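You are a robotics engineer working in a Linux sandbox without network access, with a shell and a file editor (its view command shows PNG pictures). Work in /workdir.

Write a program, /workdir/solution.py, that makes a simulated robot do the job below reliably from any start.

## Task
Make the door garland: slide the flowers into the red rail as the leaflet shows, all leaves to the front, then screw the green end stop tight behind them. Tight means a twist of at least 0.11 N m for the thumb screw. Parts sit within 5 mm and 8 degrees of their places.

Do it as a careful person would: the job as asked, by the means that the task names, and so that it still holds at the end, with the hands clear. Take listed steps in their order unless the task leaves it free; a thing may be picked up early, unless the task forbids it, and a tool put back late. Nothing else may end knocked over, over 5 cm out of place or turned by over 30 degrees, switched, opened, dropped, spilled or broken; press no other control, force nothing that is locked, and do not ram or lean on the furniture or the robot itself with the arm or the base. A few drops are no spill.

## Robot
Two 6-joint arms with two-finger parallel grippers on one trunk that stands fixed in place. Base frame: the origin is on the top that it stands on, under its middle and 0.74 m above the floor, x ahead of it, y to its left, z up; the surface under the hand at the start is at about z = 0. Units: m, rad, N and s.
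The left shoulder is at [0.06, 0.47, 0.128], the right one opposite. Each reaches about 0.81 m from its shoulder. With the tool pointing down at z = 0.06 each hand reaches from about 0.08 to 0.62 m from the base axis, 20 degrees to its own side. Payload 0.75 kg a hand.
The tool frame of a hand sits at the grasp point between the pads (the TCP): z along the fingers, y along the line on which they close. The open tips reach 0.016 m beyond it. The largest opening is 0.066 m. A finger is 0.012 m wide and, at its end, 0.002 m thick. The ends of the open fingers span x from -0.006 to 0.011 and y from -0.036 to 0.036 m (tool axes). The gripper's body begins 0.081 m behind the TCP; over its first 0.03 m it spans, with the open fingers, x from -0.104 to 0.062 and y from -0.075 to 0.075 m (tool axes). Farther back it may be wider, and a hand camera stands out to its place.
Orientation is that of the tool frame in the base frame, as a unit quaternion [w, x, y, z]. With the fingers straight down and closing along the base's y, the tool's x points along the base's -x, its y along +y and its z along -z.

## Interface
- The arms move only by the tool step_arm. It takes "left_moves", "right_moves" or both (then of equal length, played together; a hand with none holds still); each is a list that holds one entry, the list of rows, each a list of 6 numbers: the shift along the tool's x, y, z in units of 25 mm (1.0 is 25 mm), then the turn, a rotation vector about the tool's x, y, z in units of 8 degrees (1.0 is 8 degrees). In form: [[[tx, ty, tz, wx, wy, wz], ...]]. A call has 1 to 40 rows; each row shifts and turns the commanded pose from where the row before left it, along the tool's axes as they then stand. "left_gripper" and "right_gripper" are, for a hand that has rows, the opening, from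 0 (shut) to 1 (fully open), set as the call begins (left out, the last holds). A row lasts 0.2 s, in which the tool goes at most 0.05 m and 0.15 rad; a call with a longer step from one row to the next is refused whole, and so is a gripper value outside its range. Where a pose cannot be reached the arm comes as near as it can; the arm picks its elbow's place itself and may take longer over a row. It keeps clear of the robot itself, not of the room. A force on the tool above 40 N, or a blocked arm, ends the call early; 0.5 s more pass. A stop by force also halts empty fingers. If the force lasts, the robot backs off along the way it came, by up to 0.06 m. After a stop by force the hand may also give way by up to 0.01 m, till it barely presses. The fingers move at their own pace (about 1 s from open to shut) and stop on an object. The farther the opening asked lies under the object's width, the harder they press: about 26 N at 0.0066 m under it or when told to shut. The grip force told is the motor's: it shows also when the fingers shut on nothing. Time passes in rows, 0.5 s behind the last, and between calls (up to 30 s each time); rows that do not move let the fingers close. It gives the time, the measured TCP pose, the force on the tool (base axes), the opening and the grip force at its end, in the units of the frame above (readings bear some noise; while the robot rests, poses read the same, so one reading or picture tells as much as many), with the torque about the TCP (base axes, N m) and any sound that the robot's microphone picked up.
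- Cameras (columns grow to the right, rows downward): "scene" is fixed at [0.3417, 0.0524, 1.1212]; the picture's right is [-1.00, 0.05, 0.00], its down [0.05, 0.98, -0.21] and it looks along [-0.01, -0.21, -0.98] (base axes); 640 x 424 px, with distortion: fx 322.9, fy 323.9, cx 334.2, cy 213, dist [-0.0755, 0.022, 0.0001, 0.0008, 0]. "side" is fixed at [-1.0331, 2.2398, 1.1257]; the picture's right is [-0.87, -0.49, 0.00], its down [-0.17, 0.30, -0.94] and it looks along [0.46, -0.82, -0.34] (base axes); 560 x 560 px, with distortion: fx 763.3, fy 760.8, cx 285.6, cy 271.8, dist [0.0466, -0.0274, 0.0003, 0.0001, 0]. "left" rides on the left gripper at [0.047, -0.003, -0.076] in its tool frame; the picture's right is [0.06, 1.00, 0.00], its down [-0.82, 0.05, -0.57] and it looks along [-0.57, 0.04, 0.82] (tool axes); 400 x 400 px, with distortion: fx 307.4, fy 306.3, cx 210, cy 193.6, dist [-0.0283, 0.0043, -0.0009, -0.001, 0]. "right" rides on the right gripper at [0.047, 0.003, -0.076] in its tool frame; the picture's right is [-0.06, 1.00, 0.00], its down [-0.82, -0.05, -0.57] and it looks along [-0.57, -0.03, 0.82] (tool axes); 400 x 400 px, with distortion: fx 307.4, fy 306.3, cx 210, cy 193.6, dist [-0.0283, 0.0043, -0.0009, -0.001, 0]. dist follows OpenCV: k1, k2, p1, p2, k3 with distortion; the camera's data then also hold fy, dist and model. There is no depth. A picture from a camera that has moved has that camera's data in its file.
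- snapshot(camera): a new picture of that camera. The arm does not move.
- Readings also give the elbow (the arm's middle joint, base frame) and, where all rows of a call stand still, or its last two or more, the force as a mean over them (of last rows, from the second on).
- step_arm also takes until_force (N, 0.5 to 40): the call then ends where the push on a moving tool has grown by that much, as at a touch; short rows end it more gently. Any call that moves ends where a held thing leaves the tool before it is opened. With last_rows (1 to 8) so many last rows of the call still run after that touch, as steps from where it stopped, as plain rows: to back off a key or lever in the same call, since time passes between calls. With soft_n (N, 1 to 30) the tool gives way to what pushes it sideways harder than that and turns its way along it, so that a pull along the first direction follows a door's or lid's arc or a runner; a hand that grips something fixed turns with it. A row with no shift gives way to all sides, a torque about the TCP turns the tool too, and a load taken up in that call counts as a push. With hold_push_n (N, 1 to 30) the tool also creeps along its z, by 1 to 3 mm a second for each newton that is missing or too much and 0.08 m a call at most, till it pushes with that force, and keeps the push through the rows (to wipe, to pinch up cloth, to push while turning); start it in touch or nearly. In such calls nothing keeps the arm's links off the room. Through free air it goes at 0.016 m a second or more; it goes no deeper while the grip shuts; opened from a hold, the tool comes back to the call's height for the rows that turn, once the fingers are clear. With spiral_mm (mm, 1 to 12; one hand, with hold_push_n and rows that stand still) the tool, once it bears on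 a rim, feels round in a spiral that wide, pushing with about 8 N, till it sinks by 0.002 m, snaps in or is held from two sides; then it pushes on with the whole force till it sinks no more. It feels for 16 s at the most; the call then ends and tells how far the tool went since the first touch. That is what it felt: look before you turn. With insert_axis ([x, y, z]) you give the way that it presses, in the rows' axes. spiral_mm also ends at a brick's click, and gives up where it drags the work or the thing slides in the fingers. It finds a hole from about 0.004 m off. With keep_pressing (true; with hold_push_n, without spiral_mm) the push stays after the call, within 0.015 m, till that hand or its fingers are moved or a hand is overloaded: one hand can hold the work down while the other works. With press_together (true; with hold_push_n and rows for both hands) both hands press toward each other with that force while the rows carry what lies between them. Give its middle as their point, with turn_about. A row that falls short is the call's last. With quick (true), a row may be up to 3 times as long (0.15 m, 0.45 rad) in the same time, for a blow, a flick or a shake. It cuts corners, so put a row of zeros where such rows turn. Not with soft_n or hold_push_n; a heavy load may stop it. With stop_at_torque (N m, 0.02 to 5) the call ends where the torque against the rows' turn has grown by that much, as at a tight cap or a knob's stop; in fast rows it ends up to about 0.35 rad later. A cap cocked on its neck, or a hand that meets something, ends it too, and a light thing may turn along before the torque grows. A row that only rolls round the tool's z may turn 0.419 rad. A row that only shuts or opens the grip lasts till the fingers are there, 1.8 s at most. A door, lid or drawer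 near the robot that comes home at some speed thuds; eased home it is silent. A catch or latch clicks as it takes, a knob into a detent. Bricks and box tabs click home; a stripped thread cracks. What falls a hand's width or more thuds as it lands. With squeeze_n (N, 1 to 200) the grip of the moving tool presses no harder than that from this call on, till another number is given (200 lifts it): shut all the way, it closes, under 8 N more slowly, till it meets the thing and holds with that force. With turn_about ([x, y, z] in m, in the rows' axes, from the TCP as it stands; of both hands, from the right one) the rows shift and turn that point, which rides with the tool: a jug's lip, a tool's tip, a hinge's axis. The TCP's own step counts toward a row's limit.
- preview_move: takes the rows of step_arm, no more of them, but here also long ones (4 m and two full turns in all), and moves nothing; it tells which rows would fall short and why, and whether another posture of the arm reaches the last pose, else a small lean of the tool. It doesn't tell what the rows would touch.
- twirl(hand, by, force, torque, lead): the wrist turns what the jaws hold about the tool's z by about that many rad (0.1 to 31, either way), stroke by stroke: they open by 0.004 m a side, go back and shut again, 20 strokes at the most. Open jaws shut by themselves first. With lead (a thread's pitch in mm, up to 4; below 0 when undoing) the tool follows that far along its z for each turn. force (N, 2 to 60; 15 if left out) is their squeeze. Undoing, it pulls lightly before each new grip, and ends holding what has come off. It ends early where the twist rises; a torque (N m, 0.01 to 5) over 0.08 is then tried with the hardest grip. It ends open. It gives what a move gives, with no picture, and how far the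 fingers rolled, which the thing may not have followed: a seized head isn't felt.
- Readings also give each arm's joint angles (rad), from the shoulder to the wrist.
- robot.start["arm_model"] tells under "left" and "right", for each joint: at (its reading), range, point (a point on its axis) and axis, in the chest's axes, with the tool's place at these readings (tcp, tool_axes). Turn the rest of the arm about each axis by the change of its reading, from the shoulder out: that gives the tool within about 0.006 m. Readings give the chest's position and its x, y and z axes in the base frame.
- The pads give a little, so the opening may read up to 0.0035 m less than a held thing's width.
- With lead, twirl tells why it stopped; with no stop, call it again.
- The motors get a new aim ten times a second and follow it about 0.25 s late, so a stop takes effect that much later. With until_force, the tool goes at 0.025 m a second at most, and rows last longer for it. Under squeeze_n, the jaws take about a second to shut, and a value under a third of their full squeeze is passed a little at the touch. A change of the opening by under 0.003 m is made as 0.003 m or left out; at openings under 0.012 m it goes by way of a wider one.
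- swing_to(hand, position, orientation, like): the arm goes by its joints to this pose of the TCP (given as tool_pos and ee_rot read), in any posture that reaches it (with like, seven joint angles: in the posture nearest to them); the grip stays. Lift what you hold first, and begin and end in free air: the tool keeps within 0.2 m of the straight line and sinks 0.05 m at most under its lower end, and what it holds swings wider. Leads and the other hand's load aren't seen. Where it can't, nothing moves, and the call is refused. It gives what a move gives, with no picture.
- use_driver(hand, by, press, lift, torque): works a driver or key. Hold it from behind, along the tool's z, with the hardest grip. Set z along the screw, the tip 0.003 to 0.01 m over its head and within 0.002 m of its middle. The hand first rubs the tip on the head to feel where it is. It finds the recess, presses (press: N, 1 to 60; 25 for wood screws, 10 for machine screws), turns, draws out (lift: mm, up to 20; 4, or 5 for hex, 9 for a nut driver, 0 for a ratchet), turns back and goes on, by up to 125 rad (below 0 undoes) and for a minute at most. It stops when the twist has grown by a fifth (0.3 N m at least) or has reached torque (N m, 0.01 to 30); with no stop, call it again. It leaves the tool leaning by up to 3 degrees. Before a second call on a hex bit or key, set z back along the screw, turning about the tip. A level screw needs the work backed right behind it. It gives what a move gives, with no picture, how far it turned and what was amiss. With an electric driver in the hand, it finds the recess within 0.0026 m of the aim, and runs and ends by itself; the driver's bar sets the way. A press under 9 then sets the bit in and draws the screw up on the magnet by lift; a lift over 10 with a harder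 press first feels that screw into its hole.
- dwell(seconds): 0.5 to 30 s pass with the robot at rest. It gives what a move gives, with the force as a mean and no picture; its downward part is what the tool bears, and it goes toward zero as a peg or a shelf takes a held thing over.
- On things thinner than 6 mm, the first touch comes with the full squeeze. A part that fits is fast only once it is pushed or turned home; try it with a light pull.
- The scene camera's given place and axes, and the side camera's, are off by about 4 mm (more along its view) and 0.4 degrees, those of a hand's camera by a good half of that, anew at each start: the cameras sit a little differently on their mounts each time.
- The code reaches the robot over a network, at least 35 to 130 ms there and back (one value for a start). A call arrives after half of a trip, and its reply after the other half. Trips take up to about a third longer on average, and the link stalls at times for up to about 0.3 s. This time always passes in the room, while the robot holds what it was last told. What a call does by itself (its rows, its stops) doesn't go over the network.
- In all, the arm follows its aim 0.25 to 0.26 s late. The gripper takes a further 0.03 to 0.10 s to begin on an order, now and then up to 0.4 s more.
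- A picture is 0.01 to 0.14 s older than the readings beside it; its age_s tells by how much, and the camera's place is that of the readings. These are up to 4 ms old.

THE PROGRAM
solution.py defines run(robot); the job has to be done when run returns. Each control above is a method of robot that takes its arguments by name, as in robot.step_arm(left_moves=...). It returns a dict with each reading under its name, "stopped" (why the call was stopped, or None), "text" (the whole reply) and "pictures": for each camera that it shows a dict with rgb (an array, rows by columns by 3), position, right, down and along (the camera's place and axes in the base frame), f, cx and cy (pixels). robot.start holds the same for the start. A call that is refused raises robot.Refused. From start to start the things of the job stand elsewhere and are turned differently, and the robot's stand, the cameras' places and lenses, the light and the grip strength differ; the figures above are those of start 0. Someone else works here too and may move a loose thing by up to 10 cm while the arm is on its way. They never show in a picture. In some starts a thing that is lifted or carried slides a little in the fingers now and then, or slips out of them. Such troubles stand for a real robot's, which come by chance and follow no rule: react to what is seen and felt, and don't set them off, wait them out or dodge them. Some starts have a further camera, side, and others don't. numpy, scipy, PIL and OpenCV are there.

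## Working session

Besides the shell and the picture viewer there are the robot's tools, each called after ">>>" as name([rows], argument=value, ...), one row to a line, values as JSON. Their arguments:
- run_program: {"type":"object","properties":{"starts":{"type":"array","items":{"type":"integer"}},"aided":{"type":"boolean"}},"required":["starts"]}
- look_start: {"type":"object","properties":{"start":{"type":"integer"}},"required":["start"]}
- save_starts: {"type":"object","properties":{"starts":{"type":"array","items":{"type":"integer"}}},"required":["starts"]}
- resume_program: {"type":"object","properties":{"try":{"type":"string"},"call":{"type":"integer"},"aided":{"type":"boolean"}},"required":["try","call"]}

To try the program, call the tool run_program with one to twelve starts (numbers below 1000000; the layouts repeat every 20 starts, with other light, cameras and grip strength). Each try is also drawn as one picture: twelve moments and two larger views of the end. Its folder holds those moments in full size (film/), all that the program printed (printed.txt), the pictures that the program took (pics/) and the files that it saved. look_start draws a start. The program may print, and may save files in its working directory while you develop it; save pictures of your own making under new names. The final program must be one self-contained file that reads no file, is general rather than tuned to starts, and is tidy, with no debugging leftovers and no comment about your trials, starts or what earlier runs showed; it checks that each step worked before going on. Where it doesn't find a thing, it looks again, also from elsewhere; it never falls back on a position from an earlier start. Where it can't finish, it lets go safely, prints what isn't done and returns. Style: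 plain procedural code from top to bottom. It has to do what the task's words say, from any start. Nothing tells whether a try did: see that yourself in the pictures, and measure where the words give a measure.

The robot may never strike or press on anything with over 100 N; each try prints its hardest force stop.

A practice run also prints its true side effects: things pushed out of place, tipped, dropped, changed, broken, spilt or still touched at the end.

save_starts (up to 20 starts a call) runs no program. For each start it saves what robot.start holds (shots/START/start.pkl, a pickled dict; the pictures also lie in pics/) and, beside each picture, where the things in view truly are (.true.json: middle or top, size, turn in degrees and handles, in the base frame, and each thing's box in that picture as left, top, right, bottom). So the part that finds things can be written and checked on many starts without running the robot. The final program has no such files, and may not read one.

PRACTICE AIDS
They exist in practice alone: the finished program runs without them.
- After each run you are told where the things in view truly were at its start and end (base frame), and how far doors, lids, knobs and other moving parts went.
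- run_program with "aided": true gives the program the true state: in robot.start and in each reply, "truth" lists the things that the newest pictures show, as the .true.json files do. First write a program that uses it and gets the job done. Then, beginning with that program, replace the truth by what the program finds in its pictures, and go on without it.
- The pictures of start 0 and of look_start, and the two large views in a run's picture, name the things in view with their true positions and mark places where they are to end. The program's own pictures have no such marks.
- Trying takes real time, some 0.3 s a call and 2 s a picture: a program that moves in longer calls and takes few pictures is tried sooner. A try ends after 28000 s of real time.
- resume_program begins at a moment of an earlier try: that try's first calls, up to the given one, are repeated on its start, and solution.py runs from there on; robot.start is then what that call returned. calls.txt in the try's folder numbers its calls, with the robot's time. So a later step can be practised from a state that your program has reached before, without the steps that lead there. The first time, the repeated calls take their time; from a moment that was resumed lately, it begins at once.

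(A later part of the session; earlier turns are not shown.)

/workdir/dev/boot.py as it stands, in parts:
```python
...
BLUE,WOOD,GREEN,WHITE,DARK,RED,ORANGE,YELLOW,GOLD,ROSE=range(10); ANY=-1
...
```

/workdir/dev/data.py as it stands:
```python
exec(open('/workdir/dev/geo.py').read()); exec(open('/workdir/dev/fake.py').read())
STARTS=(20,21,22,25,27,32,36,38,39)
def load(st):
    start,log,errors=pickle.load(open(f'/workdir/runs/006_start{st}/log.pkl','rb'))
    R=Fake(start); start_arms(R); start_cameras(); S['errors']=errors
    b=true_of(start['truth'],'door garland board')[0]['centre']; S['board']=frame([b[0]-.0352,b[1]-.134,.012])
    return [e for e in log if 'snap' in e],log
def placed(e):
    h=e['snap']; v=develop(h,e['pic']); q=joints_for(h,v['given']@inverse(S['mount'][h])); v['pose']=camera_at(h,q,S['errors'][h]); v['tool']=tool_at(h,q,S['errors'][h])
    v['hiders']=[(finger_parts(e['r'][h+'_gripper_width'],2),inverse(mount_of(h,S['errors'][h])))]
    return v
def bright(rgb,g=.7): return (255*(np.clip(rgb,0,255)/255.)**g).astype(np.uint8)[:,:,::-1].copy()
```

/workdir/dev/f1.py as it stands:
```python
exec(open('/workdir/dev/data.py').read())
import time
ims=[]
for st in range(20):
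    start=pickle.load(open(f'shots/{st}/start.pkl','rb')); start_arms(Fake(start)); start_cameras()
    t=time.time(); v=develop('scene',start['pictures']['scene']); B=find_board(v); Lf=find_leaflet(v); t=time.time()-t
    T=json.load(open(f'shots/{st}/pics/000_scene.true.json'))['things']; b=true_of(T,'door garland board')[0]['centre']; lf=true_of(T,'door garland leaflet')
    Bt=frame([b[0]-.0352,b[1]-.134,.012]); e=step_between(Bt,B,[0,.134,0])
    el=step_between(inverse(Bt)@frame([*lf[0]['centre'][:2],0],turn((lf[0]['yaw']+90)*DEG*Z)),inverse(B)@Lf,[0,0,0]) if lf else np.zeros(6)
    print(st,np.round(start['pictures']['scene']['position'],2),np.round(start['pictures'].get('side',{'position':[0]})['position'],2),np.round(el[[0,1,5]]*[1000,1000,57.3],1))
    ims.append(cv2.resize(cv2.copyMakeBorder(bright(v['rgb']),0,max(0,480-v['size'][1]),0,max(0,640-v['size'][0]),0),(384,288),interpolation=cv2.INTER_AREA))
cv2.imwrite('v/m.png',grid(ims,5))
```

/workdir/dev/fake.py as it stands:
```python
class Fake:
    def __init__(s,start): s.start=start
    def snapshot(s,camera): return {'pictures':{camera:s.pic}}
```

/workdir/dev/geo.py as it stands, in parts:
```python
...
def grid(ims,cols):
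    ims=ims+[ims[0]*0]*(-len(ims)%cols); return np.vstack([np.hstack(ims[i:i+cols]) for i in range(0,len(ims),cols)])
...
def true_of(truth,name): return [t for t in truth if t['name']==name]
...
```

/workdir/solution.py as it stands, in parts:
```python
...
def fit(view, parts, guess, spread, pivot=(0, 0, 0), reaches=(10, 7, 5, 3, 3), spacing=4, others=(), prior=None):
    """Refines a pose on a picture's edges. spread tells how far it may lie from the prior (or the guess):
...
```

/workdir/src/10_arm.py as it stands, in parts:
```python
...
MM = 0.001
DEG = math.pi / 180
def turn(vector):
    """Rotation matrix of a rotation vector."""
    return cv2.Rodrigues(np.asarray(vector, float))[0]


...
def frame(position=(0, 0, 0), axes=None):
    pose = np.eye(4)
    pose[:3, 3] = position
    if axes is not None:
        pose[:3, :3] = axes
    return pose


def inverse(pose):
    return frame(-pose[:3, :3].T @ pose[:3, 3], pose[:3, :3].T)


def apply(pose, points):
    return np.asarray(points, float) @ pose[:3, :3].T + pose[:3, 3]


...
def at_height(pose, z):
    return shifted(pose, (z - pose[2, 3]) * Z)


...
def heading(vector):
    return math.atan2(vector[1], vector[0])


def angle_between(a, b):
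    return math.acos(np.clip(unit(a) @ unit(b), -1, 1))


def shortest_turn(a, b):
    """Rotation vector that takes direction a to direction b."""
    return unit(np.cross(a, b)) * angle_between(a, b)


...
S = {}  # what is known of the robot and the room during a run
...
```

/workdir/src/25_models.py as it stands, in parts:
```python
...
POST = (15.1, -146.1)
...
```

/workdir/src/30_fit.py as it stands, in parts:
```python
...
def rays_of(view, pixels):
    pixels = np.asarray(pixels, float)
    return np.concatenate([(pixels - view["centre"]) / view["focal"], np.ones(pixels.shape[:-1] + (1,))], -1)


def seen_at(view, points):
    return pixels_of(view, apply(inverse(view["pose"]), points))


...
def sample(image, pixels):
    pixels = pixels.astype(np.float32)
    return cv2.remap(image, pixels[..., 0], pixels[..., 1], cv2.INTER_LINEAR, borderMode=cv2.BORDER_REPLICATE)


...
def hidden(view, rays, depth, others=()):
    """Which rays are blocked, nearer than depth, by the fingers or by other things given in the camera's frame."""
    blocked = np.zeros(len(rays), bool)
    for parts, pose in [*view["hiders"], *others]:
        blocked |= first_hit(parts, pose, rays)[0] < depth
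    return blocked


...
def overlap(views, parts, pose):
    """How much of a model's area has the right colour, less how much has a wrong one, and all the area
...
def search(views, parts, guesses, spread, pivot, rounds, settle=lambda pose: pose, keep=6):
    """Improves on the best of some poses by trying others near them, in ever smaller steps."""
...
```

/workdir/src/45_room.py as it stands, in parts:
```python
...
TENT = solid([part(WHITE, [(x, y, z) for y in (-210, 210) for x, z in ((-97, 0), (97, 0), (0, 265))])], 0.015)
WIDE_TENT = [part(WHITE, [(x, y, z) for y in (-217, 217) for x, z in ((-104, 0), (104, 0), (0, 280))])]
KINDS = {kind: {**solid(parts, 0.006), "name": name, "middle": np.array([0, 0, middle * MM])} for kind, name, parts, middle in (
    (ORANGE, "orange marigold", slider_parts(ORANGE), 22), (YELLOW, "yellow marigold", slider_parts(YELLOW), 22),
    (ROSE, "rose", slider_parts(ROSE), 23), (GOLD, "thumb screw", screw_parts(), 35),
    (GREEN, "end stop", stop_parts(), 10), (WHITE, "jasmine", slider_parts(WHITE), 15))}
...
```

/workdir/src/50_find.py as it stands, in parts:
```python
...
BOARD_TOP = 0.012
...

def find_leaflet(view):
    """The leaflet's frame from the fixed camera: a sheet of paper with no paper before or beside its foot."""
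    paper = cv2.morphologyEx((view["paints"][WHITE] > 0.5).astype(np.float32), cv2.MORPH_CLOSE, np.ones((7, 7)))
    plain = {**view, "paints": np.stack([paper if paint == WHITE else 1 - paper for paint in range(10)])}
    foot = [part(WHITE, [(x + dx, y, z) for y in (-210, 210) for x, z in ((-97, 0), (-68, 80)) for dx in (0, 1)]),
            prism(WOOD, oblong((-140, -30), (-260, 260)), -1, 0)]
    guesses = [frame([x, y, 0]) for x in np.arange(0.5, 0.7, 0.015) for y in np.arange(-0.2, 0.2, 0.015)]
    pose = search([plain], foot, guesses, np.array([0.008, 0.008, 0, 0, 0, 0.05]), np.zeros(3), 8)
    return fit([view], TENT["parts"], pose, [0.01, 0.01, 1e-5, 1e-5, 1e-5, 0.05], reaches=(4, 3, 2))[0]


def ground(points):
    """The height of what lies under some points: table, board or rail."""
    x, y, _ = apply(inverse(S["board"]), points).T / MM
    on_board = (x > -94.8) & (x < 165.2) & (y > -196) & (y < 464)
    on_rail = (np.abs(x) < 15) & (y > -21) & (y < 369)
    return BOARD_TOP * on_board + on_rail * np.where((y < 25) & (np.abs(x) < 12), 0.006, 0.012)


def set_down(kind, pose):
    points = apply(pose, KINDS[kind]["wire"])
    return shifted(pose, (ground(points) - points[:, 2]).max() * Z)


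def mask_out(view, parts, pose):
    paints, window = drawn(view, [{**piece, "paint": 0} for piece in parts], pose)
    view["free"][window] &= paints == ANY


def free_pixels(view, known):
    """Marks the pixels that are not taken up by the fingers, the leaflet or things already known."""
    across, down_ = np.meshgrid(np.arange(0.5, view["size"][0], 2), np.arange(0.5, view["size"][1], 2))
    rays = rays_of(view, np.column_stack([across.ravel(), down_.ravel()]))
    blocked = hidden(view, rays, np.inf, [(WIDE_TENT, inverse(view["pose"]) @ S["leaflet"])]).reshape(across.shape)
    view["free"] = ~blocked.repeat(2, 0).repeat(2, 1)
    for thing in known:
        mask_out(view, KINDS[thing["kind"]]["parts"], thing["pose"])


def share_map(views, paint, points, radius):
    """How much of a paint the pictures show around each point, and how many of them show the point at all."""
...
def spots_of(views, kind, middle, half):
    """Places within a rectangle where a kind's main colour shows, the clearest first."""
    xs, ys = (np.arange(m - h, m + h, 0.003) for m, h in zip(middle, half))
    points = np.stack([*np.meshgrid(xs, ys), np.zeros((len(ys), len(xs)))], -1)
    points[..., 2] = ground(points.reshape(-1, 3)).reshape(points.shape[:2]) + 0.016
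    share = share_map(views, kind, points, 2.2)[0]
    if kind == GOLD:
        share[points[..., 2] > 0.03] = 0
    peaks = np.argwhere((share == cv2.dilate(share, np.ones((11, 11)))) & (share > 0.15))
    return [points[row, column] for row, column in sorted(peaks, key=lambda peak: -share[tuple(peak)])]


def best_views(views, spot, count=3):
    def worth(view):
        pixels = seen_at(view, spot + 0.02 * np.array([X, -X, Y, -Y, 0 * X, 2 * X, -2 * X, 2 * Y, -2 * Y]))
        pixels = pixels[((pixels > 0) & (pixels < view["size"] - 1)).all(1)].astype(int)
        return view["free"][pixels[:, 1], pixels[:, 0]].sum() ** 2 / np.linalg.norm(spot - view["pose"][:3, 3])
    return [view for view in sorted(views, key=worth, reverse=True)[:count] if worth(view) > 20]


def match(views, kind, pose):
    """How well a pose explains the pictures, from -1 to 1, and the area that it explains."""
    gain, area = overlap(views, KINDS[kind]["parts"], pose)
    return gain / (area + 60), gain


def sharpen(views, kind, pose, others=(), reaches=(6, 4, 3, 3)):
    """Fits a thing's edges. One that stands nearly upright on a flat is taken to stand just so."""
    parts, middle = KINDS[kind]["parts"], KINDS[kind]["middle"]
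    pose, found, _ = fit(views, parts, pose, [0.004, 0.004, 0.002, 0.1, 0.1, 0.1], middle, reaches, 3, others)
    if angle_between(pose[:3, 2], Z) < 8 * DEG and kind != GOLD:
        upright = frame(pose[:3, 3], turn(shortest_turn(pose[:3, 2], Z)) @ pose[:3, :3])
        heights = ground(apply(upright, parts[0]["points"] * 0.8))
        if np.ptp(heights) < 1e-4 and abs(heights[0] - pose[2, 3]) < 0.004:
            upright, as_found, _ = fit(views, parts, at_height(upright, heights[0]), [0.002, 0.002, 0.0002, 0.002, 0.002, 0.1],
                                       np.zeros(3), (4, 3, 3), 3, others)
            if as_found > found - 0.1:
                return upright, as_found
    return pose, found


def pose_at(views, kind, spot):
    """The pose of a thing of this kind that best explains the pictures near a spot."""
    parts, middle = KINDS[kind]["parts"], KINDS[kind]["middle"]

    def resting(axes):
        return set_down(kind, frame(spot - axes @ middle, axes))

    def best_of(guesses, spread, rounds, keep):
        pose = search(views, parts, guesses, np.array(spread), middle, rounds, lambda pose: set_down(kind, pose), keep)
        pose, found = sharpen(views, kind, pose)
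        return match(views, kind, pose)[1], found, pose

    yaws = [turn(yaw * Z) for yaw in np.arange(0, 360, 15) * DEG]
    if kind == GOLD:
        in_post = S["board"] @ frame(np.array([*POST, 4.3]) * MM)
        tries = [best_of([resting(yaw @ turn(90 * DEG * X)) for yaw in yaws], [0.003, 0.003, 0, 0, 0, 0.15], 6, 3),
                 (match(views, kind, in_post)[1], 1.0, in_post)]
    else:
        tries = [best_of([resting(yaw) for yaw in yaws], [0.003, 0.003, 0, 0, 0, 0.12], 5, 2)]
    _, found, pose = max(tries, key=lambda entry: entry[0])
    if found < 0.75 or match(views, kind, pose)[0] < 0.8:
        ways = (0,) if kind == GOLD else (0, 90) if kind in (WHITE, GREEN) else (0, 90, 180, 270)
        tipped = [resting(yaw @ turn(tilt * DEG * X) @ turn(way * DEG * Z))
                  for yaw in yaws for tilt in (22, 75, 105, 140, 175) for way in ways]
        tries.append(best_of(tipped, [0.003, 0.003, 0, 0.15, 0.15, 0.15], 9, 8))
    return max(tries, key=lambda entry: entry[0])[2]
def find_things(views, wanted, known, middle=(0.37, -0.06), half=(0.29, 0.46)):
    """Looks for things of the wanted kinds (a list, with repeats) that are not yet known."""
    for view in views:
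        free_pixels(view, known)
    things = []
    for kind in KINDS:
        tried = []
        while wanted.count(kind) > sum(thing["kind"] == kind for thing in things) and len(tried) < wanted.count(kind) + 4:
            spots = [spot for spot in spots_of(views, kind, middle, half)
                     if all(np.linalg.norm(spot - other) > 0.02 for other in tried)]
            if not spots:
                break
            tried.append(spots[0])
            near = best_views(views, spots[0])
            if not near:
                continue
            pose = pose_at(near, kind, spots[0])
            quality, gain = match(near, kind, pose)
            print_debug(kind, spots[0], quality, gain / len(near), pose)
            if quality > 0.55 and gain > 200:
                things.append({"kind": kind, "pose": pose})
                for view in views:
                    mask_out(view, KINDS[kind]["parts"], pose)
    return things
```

View /workdir/v/m.png

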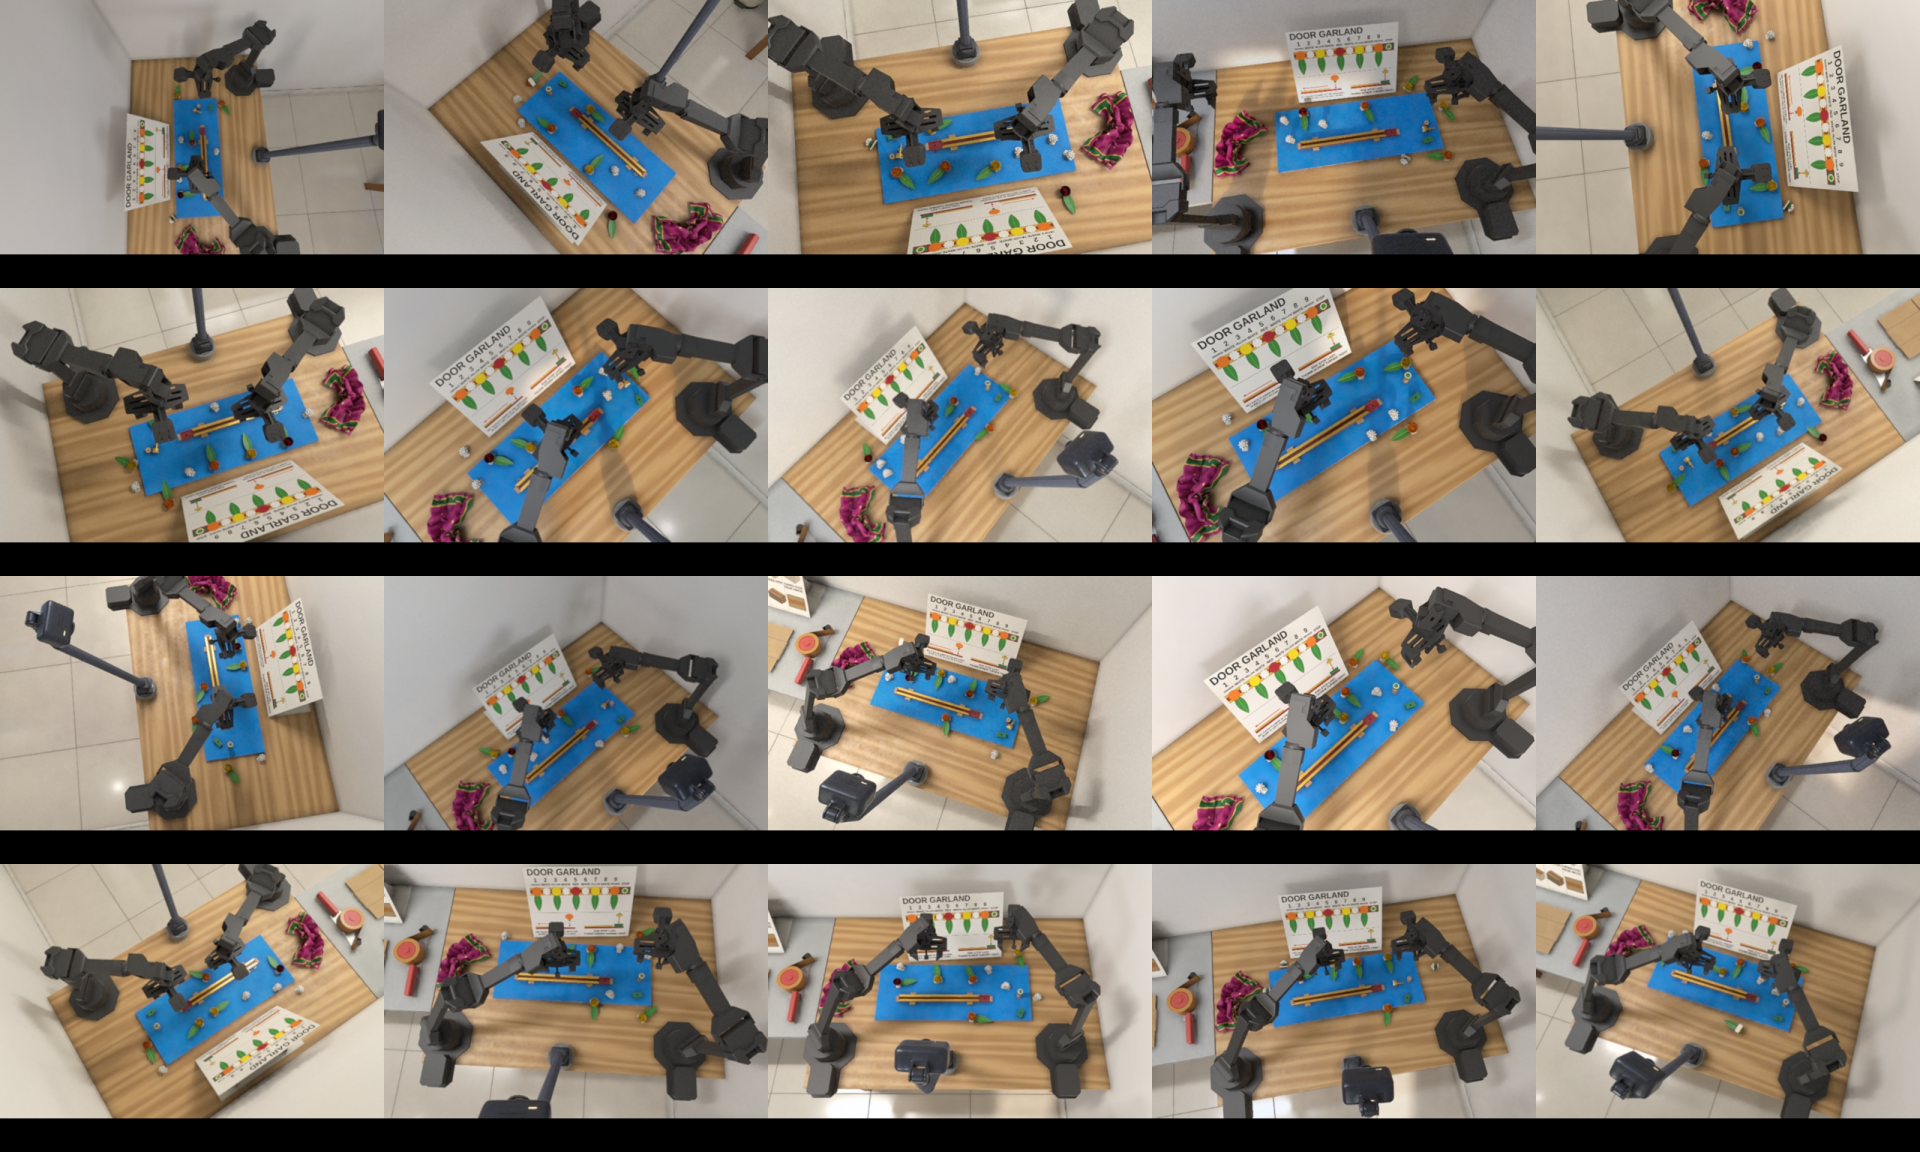

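```bash
cd /workdir && python - <<'EOF'
s=open('src/50_find.py').read()
a=s.index('def find_leaflet'); b=s.index('def ground')
s=s[:a]+'''def find_leaflet(view):
    """The leaflet's frame from the fixed camera: where there is paper just inside its front's border and none outside."""
    paper = cv2.morphologyEx((view["paints"][WHITE] > 0.5).astype(np.float32), cv2.MORPH_CLOSE, np.ones((5, 5)))
    paper = cv2.GaussianBlur(paper, (0, 0), 1)
    along, up = np.linspace(-0.19, 0.19, 16), np.linspace(0.01, 0.11, 8)
    inside = [(-0.09, y, 0.02) for y in along] + [(-0.097 + 0.366 * z, y, z) for y in (-0.2, 0.2) for z in up]
    outside = [(-0.106, y, 0.0) for y in along] + [(-0.1 + 0.366 * z, y, z) for y in (-0.222, 0.222) for z in up]
    places = np.array([(x, y, 0) for x in np.arange(0.48, 0.72, 0.005) for y in np.arange(-0.2, 0.2, 0.005)])

    def contrast(yaw):
        within, beyond = (sample(paper, seen_at(view, places[:, None] + points @ turn(yaw * Z).T)).mean(1)
                          for points in (np.array(inside), np.array(outside)))
        return (within - beyond).max(), frame(places[(within - beyond).argmax()], turn(yaw * Z))

    pose = max((contrast(yaw) for yaw in np.arange(-20, 21, 2) * DEG), key=lambda entry: entry[0])[1]
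    return fit([view], TENT["parts"], pose, [0.005, 0.005, 1e-5, 1e-5, 1e-5, 0.03], reaches=(3, 2, 2))[0]


'''+s[b:]
s=s.replace("print_debug(kind, spots[0], quality, gain / len(near), pose)","DEBUG(kind, spots[0], quality, gain / len(near), pose)")
open('src/50_find.py','w').write(s)
s=open('dev/f1.py').read()
s=s.replace("np.round(start['pictures']['scene']['position'],2),np.round(start['pictures'].get('side',{'position':[0]})['position'],2),","round(t,1),").replace("57.3],1))\n    ims","57.3],1),end='; ')\n    ims")
open('dev/f1.py','w').write(s)
EOF
echo "def DEBUG(*a): pass" >> dev/geo.py; python dev/f1.py; echo
cat > dev/f2.py <<'EOF'
exec(open('/workdir/dev/data.py').read())
import time
ORDER=[ORANGE,WHITE,YELLOW,WHITE,ROSE,WHITE,YELLOW,WHITE,ORANGE]
rej=[]
def DEBUG(kind,spot,q,g,pose): rej.append((kind,round(q,2),int(g)))
for st in [int(a) for a in sys.argv[1:]] or STARTS:
    L,log=load(st); lf=true_of(S['robot'].start['truth'],'door garland leaflet')[0]; S['leaflet']=frame([*lf['centre'][:2],0],turn((lf['yaw']+90)*DEG*Z))
    E=[e for e in L if e['tag']=='survey']; V=[placed(e) for e in E]; TT=[t for e in E for t in e['truth'] if 'slider' in t['name'] or 'stop' in t['name'] or 'screw' in t['name']]
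    rej.clear(); t0=time.time(); things=find_things(V,ORDER+[GREEN,GOLD],[]); t0=time.time()-t0
    out=[]
    for th in things:
        k=th['kind']; c=apply(th['pose'],{GOLD:[0,0,.0245],GREEN:[0,0,.0075],WHITE:[0,0,.016]}.get(k,[-.0335,0,.017]))
        t=min(TT,key=lambda t:np.linalg.norm(c-t['centre'])); tilt=angle_between(th['pose'][:3,2],Z)/DEG
        dy=(heading(th['pose'][:3,0])/DEG-90-t['yaw']+90)%180-90
        out.append(f"{k}:{np.linalg.norm(c-t['centre'])*1000:.1f}/{tilt-t['tilt']:.0f}"+(f"/{dy:.0f}" if t['tilt']<3 and k!=GOLD else f"(t{t['tilt']})"))
    print(st,f'{t0:.0f}s',len(things),*out); print('      ',*[f'{k}:{q},{g}' for k,q,g in rej if q<.85])
EOF
python dev/f2.py
```

```text
0 0.3 [ 1.9 -1.  -0.2]; 1 0.3 [-7.5 -1.5  3.9]; 2 0.3 [ 1.1 -0.8  0.3]; 3 0.3 [0. 0. 0.]; 4 0.3 [ 2.1 -0.1 -0. ]; 5 0.3 [ 1.2  1.2 -0.2]; 6 0.3 [ 2.6 -1.1 -0.5]; 7 0.3 [-5.8  2.9  2.8]; 8 0.3 [ 3.6  1.9 -0.4]; 9 0.3 [-0.2  0.4  0.3]; 10 0.3 [  2.1 -13.7  -0.3]; 11 0.3 [ 5.3 -0.1  0. ]; 12 0.3 [  6.2 -19.2   0.2]; 13 0.3 [ 3.7  4.5 -0.5]; 14 0.3 [ 1.2  3.4 -0.3]; 15 0.3 [ 0.8  1.7 -0.1]; 16 0.3 [ 3.4  0.2 -0.1]; 17 0.3 [-3.5  4.2  3.7]; 18 0.3 [ 4.7  0.2 -0. ]; 19 0.3 [ 23.7   9.5 -16.9]; 
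20 7s 10 6:1.0/0/-0 6:0.6/0/-0 7:1.1/0/-1 7:0.7/0/-0 9:0.3/0/0 2:0.9/14/-1 3:0.3/0/-1 3:0.5/0/1 3:0.3/0/-1 3:374.0/135/-35
       6:0.8,3031 6:0.72,2146 7:0.75,1936 7:0.75,2386 9:0.75,2404 8:0.27,225 8:0.2,147 8:0.18,145 8:0.1,74 8:0.19,154 3:0.82,1059 3:0.72,891 3:0.8,1003 3:0.28,366 3:0.77,611
21 5s 11 6:0.9/0/-1 6:1.6/-1(t137) 7:0.3/0/-0 7:0.8/0/-0 9:1.6/0/0 8:0.8/0(t0) 2:0.5/0/0 3:0.6/0/-2 3:0.3/0/0 3:0.4/0/-1 3:0.2/0/-2
       6:0.75,2230 6:0.82,1924 7:0.77,2346 7:0.76,2565 9:0.7,2265 8:0.55,170 3:0.83,1084 3:0.73,945 3:0.83,992
22 7s 10 6:0.8/0/-0 6:0.3/0/-0 7:0.8/0/-0 7:1.6/0/0 9:1.2/0/-0 2:1.0/16/-0 3:0.1/0/-1 3:0.1/0/0 3:0.6/0/-1 3:5.2/11(t80)
       6:0.7,2167 6:0.73,2123 7:0.77,2722 7:0.69,1938 9:0.7,2390 8:0.27,255 8:0.2,145 8:0.07,55 8:0.16,109 8:0.0,0 3:0.7,960 3:0.69,947 3:0.84,1009 3:0.65,453
25 7s 10 6:1.1/-2/-0 6:0.4/0/0 7:1.1/3(t21) 7:0.5/0/-0 9:0.5/0/0 2:0.6/0/-0 3:1.4/0/2 3:0.2/0/-0 3:1.1/0/0 3:1.9/5/-3
       6:0.79,2524 6:0.7,2228 7:0.71,1749 7:0.74,2499 9:0.73,2349 8:0.07,56 8:0.1,56 8:0.21,157 8:0.32,35 8:0.0,0 2:0.81,849 3:0.76,904 3:0.77,931 3:0.7,961
27 7s 10 6:0.7/0/0 6:1.3/-1(t22) 7:0.4/0/-0 7:0.4/2/0 9:1.4/0/0 2:0.6/0/0 3:0.3/1/-2 3:0.3/0/-1 3:0.8/0/3 3:0.2/0/-0
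       6:0.7,1937 6:0.82,2849 7:0.74,2696 7:0.79,2133 9:0.72,2411 8:0.06,48 8:0.52,162 8:0.0,0 8:0.12,23 8:0.32,77 3:0.83,898 3:0.67,887 3:0.75,612 3:0.75,937
32 6s 11 6:1.0/0/-0 6:0.8/0/0 7:0.6/0/0 7:1.3/0/-0 9:0.7/0/0 8:133.6/-91(t180) 2:0.9/9/-0 3:0.4/0/-0 3:0.5/0/-1 3:1.0/-2(t180) 3:0.8/0/0
       6:0.77,2676 6:0.7,2085 7:0.73,2277 7:0.77,1986 9:0.69,2041 8:0.44,672 8:0.37,330 8:0.64,601 3:0.84,1322 3:0.68,907 3:0.82,1112 3:0.63,821
36 7s 11 6:1.6/0/-0 6:0.2/0/0 7:1.0/0/-0 7:1.3/0(t16) 9:0.7/0/0 8:0.8/0(t0) 2:0.7/12/-0 3:0.2/0/0 3:0.8/0/1 3:1.4/3/-0 3:1.5/3/4
       6:0.79,2662 6:0.79,2437 7:0.77,3042 7:0.75,2327 9:0.64,1331 8:0.38,30 8:0.14,97 8:0.27,9 8:0.0,0 8:0.61,188 3:0.81,1245 3:0.79,1128 3:0.8,962 3:0.77,756
38 9s 9 6:0.8/0(t16) 6:0.5/0/0 7:0.3/0/0 7:0.9/0/0 9:1.1/0/1 2:0.5/0/0 3:0.6/0/1 3:2.1/1(t75) 3:0.6/1(t104)
       6:0.79,2687 6:0.77,2247 7:0.76,2258 7:0.72,2624 9:0.65,1720 8:0.42,348 8:0.11,78 8:0.16,120 8:0.17,115 8:0.17,112 3:0.8,1141 3:0.09,110 3:0.69,738 3:0.43,442 3:0.63,471 3:-0.37,-82 3:0.06,32 3:-0.82,-675
39 6s 11 6:1.6/0/-0 6:0.1/0/-1 7:1.5/0/-0 7:1.3/0(t163) 9:0.2/0/0 8:0.8/0(t0) 2:0.7/0/-0 3:0.5/0/-1 3:0.2/0/0 3:1.2/0/1 3:1.0/0/0
       6:0.79,2403 6:0.71,2211 7:0.69,2098 7:0.83,2377 9:0.7,2375 8:0.08,60 8:0.55,171 3:0.74,1012 3:0.73,812 3:0.74,1101 3:0.81,1136
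```

```bash
cd /workdir && cat >> dev/data.py <<'EOF'
COL=np.array([(255,80,0),(90,140,190),(0,170,0),(255,255,255),(60,60,60),(200,0,255),(0,120,255),(0,200,160),(0,255,255),(0,0,255)],np.uint8)
def croppair(v,p,mm=40,size=160):
    px=seen_at(v,np.array(p)); r=int(307/np.linalg.norm(p-v['pose'][:3,3])*mm/1000)
    return [cv2.resize(cv2.getRectSubPix(im,(2*r,2*r),tuple(px)),(size,size),interpolation=cv2.INTER_NEAREST) for im in(bright(v['rgb']),COL[v['paints'].argmax(0)])]
EOF
cat > dev/f3.py <<'EOF'
exec(open('/workdir/dev/data.py').read())
ims=[]
for st,name,k in ((20,'screw',0),(22,'screw',0),(25,'screw',0),(27,'screw',0),(38,'screw',0),(20,'jasmine',1),(38,'jasmine',1),(22,'jasmine',1)):
    L,log=load(st); lf=true_of(S['robot'].start['truth'],'door garland leaflet')[0]; S['leaflet']=frame([*lf['centre'][:2],0],turn((lf['yaw']+90)*DEG*Z))
    E=[e for e in L if e['tag']=='survey']; V=[placed(e) for e in E]
    for v in V: free_pixels(v,[])
    t=max([t for e in E for t in e['truth'] if name in t['name'] and (t['tilt']>50 or not k)],key=lambda t:t['centre'][1]); p=np.array(t['centre'])
    row=[im for v in best_views(V,p) for im in croppair(v,p)]; ims+=row+[row[0]*0]*(6-len(row))
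cv2.imwrite('v/m.png',grid(ims,12))
EOF
python dev/f3.py
```

```text
(no output)
```

View /workdir/v/m.png

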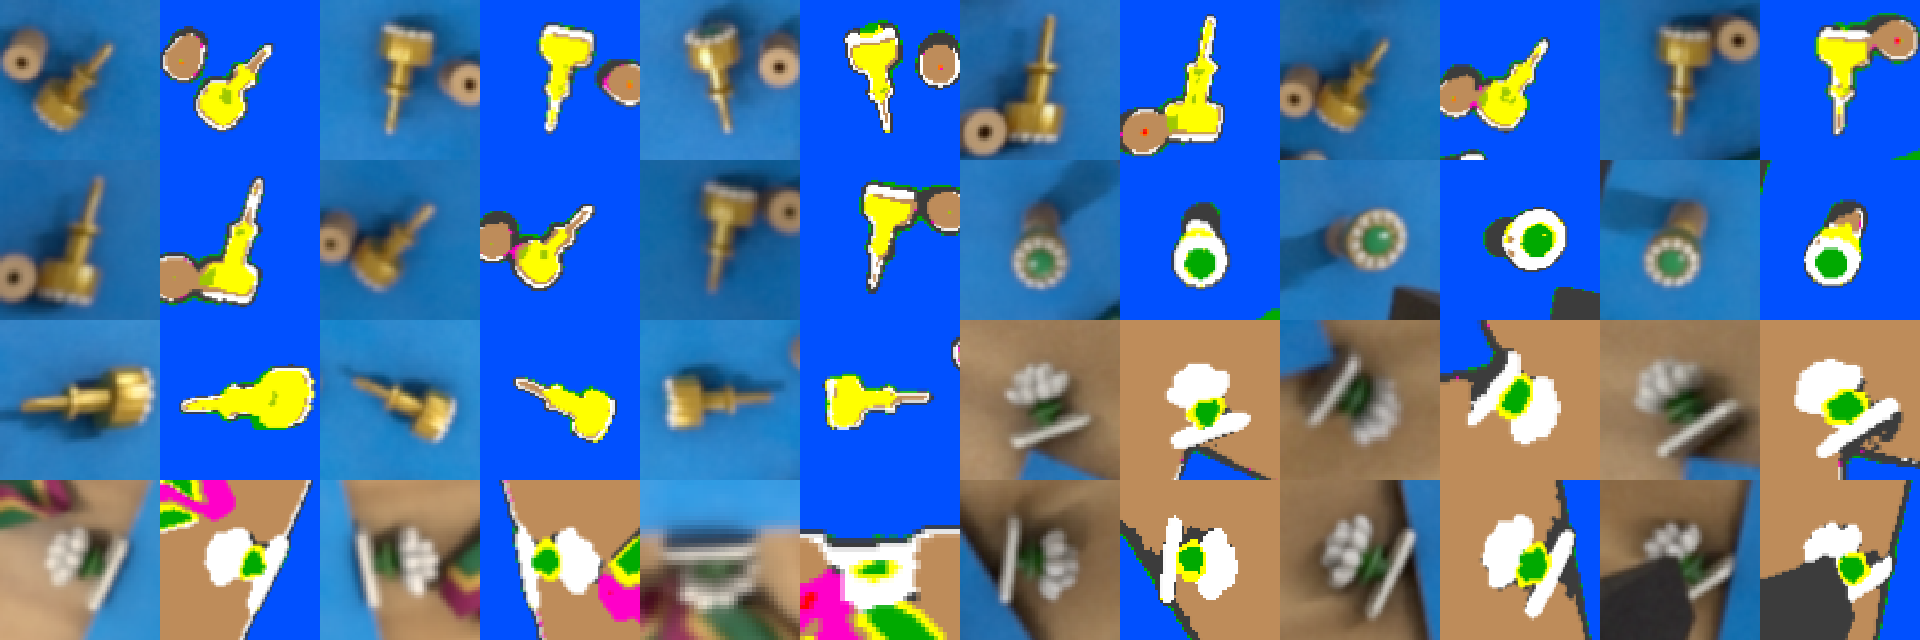

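```bash
cd /workdir && python - <<'EOF'
s=open('src/50_find.py').read()
a=s.index('def ground'); b=s.index('def set_down')
s=s[:a]+'''def ground(points, slope=0.01):
    """The height of what lies under some points: table, board or rail. Steps are eased over slope millimetres."""
    x, y, _ = apply(inverse(S["board"]), points).T / MM

    def within(left, right, near, far):
        return np.clip(np.minimum(np.minimum(x - left, right - x), np.minimum(y - near, far - y)) / slope, 0, 1)

    return (BOARD_TOP * within(-94.8, 165.2, -196, 464) + 0.012 * within(-15, 15, -21, 369)
            - 0.006 * within(-12, 12, -21, 25))


'''+s[b:]
s=s.replace("(ground(points) - points[:, 2]).max()","(ground(points, 7) - points[:, 2]).max()")
s=s.replace('''    share = share_map(views, kind, points, 2.2)[0]
    if kind == GOLD:
        share[points[..., 2] > 0.03] = 0
    peaks = np.argwhere((share == cv2.dilate(share, np.ones((11, 11)))) & (share > 0.15))
    return [points[row, column] for row, column in sorted(peaks, key=lambda peak: -share[tuple(peak)])]
''','''    share = share_map(views, kind, points, 2.2)[0]
    share -= 0.7 * cv2.GaussianBlur(share, (0, 0), 12)
    peaks = np.argwhere((share == cv2.dilate(share, np.ones((11, 11)))) & (share > 0.12))
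    spots = [points[row, column] for row, column in sorted(peaks, key=lambda peak: -share[tuple(peak)])]
    if kind == GOLD:
        on_lips = [abs(x) < 0.022 and 0.01 < y < 0.38 for x, y, _ in (apply(inverse(S["board"]), spot) for spot in spots)]
        return [spot for spot, lips in zip(spots, on_lips) if not lips]
    return spots
''')
a=s.index('def sharpen')
s=s[:a]+'''def sharpen(views, kind, pose, others=(), reaches=(6, 4, 3, 3)):
    """Fits a thing's edges. One that stands nearly upright on a flat is taken to stand just so."""
    parts, middle = KINDS[kind]["parts"], KINDS[kind]["middle"]
    lean = 0.03 if kind == GREEN else 0.1
    pose, found, _ = fit(views, parts, pose, [0.004, 0.004, 0.002, lean, lean, 0.1], middle, reaches, 3, others)
    if angle_between(pose[:3, 2], Z) < 8 * DEG and kind != GOLD:
        upright = frame(pose[:3, 3], turn(shortest_turn(pose[:3, 2], Z)) @ pose[:3, :3])
        heights = ground(apply(upright, parts[0]["points"] * 0.8))
        if heights.max() == np.median(heights) and abs(heights.max() - pose[2, 3]) < 0.004:
            upright, as_found, _ = fit(views, parts, at_height(upright, heights.max()),
                                       [0.002, 0.002, 0.0002, 0.002, 0.002, 0.1], np.zeros(3), (4, 3, 3), 3, others)
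            if as_found > found - 0.1:
                return upright, as_found
    return pose, found


def judged(views, kind, pose):
    """A thing with its pose fitted, and how well that explains the pictures."""
    pose, found = sharpen(views, kind, pose)
    quality, gain = match(views, kind, pose)
    return {"kind": kind, "pose": pose, "gain": gain, "quality": min(quality, found + 0.1)}


def thing_at(views, kind, spot):
    """The thing of this kind that best explains the pictures near a spot."""
    parts, middle = KINDS[kind]["parts"], KINDS[kind]["middle"]

    def best_of(tilts, ways, spread, rounds, keep):
        turns = [turn(yaw * DEG * Z) @ turn(tilt * DEG * X) @ turn(way * DEG * Z)
                 for yaw in range(0, 360, 15) for tilt in tilts for way in ways]
        guesses = [set_down(kind, frame(spot - axes @ middle, axes)) for axes in turns]
        spreads = np.array([0.003, 0.003, 0, spread, spread, 0.15])
        return judged(views, kind, search(views, parts, guesses, spreads, middle, rounds, lambda pose: set_down(kind, pose), keep))

    thing = best_of([90 if kind == GOLD else 0], [0], 0, 6, 3)
    if thing["quality"] < 0.72:
        ways = (0,) if kind == GOLD else (0, 90) if kind in (WHITE, GREEN) else (0, 90, 180, 270)
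        tipped = best_of((22, 75, 105, 140, 175), ways, 0.15, 9, 8)
        if tipped["gain"] > 1.05 * thing["gain"]:
            return tipped
    return thing


def screw_in_post(views):
    pose = S["board"] @ frame(np.array([*POST, 4.3]) * MM)
    near = best_views(views, apply(pose, [0, 0, 0.04]))
    gain, area = overlap(near, KINDS[GOLD]["parts"][3:], pose)
    return {"kind": GOLD, "pose": pose} if gain > 0.3 * area + 60 else None


def find_things(views, wanted, known, middle=(0.36, -0.06), half=(0.28, 0.45)):
    """Looks for things of the wanted kinds (a list, with repeats) that are not yet known."""
    things = []
    for kind in KINDS:
        for view in views:
            free_pixels(view, known + things)
        if kind == GOLD and kind in wanted and screw_in_post(views):
            things.append(screw_in_post(views))
            continue
        tried, likely = [], []
        while sum(thing["quality"] > 0.65 for thing in likely) < wanted.count(kind) > len(tried) - 4:
            spots = [spot for spot in spots_of(views, kind, middle, half)
                     if all(np.linalg.norm(spot - other) > 0.02 for other in tried)]
            if not spots:
                break
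            tried.append(spots[0])
            near = best_views(views, spots[0])
            thing = thing_at(near, kind, spots[0]) if near else {"quality": 0, "gain": 0}
            DEBUG(kind, spots[0], thing["quality"], thing["gain"], thing.get("pose"))
            if thing["quality"] > 0.45 and thing["gain"] > 200:
                likely.append(thing)
                for view in views:
                    mask_out(view, KINDS[kind]["parts"], thing["pose"])
        things += sorted(likely, key=lambda thing: -thing["quality"])[:wanted.count(kind)]
    return things


'''
s=s.replace('''def free_pixels(view, known):
    """Marks the pixels that are not taken up by the fingers, the leaflet or things already known."""
    across, down_ = np.meshgrid(np.arange(0.5, view["size"][0], 2), np.arange(0.5, view["size"][1], 2))
    rays = rays_of(view, np.column_stack([across.ravel(), down_.ravel()]))
    blocked = hidden(view, rays, np.inf, [(WIDE_TENT, inverse(view["pose"]) @ S["leaflet"])]).reshape(across.shape)
    view["free"] = ~blocked.repeat(2, 0).repeat(2, 1)
''','''def free_pixels(view, known):
    """Marks the pixels that are not taken up by the fingers, the leaflet or things already known."""
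    if "open" not in view:
        columns, rows = np.meshgrid(np.arange(0.5, view["size"][0], 2), np.arange(0.5, view["size"][1], 2))
        rays = rays_of(view, np.column_stack([columns.ravel(), rows.ravel()]))
        blocked = hidden(view, rays, np.inf, [(WIDE_TENT, inverse(view["pose"]) @ S["leaflet"])])
        view["open"] = ~blocked.reshape(rows.shape).repeat(2, 0).repeat(2, 1)
    view["free"] = view["open"].copy()
''')
open('src/50_find.py','w').write(s)
EOF
sed -i 's/if q<.85\]/if q<.68]/' dev/f2.py; python dev/f2.py
```

```text
20 7s 9 6:1.0/0/-0 6:0.6/0/-0 7:0.7/0/0 7:1.1/0/-1 9:0.3/0/0 2:0.6/0/-0 3:0.3/0/-1 3:0.3/0/-1 3:0.5/0/0
       8:0.27,677 8:-0.27,-538 8:0.26,37 8:0.1,7 8:-0.27,-817 2:0.56,2627 2:0.26,298 2:0.52,486 2:0.06,3 2:0.3,62 3:0.29,1140 3:-0.69,-1634 3:-0.63,-1556 3:0.01,6 3:-0.37,-430
21 4s 11 6:2.6/-2(t137) 6:0.9/0/-1 7:0.3/0/-0 7:0.8/0/-0 9:1.6/0/0 8:0.8/0(t0) 2:0.5/0/0 3:0.2/0/-3 3:0.6/0/-2 3:0.4/0/-1 3:0.3/0/0
       2:0.6,2603 2:0.53,583 2:0.37,324 2:0.22,86 2:0.16,75
22 7s 10 6:0.3/0/-0 6:0.8/0/-0 7:0.9/0/-0 7:1.6/0/0 9:1.2/0/-0 2:0.5/0/0 3:0.6/0/-1 3:0.1/0/-1 3:6.2/-1(t80) 3:1.4/1/2
       8:0.27,765 8:-0.29,-234 8:0.19,89 8:-0.13,-236 8:-0.01,-4 2:0.6,2637 2:0.37,539 2:0.42,510 2:0.09,6 2:0.11,37
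25 6s 10 6:1.1/-2/-0 6:0.4/0/0 7:0.5/0/-0 7:1.1/3(t21) 9:0.5/0/0 2:0.6/0/-0 3:0.2/0/-0 3:1.4/0/2 3:1.1/0/0 3:0.8/0/-0
       8:0.07,184 8:0.37,114 8:0.23,81 8:-0.18,-341 8:0.1,66 2:0.6,2547 2:0.37,524 2:0.02,28 2:0.33,103 2:0.15,64
27 4s 11 6:2.8/-11(t22) 6:0.7/0/0 7:0.4/1/0 7:0.4/0/-0 9:1.4/0/0 8:0.8/0(t0) 2:0.6/0/0 3:0.3/1/-1 3:0.2/0/1 3:0.7/0/3 3:0.3/0/0
       2:0.6,2657 2:0.4,539 2:0.54,555 2:0.2,32 2:0.18,26 3:0.67,2667
32 8s 10 6:1.0/0/-0 6:0.8/0/0 7:1.3/0/-0 7:0.6/0/0 9:0.7/0/0 2:0.6/0/0 3:0.4/0/-0 3:1.2/-2(t180) 3:0.5/0/-1 3:0.7/0/-2
       8:0.38,1002 8:0.24,773 8:0.24,779 8:0.33,505 8:0.06,131 2:0.62,2633 2:0.54,1009 2:0.26,360 2:0.22,99 2:0.23,113 3:0.64,2498 3:0.51,674 3:0.18,255 3:-0.66,-1624 3:-0.78,-1183
36 4s 11 6:1.6/0/-0 6:0.2/0/0 7:1.0/0/-0 7:1.4/-0(t16) 9:0.7/0/0 8:0.8/0(t0) 2:0.6/0/-0 3:0.2/0/0 3:0.8/0/-1 3:1.0/0/3 3:0.5/0/2
       9:0.64,3989 9:0.1,305 2:0.64,2657 2:0.44,735 2:0.29,248 2:0.1,30 2:0.24,23
38 8s 9 6:0.8/0(t16) 6:0.5/0/0 7:0.3/0/0 7:0.9/0/0 9:1.1/0/1 2:0.5/0/0 3:0.8/0/-1 3:0.8/2(t104) 3:284.6/55(t77)
       9:0.65,5157 8:0.39,989 8:0.16,29 8:-0.16,-256 8:-0.28,-260 8:-0.2,-459 2:0.59,2673 2:0.42,476 2:0.46,387 2:0.0,0 2:0.02,0 3:0.3,1065 3:0.08,309 3:0.62,946 3:0.46,906 3:0.31,975 3:0.1,26 3:-0.81,-2024
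39 5s 11 6:1.6/0/-0 6:0.2/0/-0 7:1.2/0(t163) 7:1.5/0/-0 9:0.1/0/0 8:0.8/0(t0) 2:0.7/0/-0 3:1.1/0/1 3:1.3/0/2 3:0.5/0/-1 3:0.2/0/0
       2:0.62,2636 2:0.38,409 2:0.62,580 2:0.02,4 2:0.13,47
```

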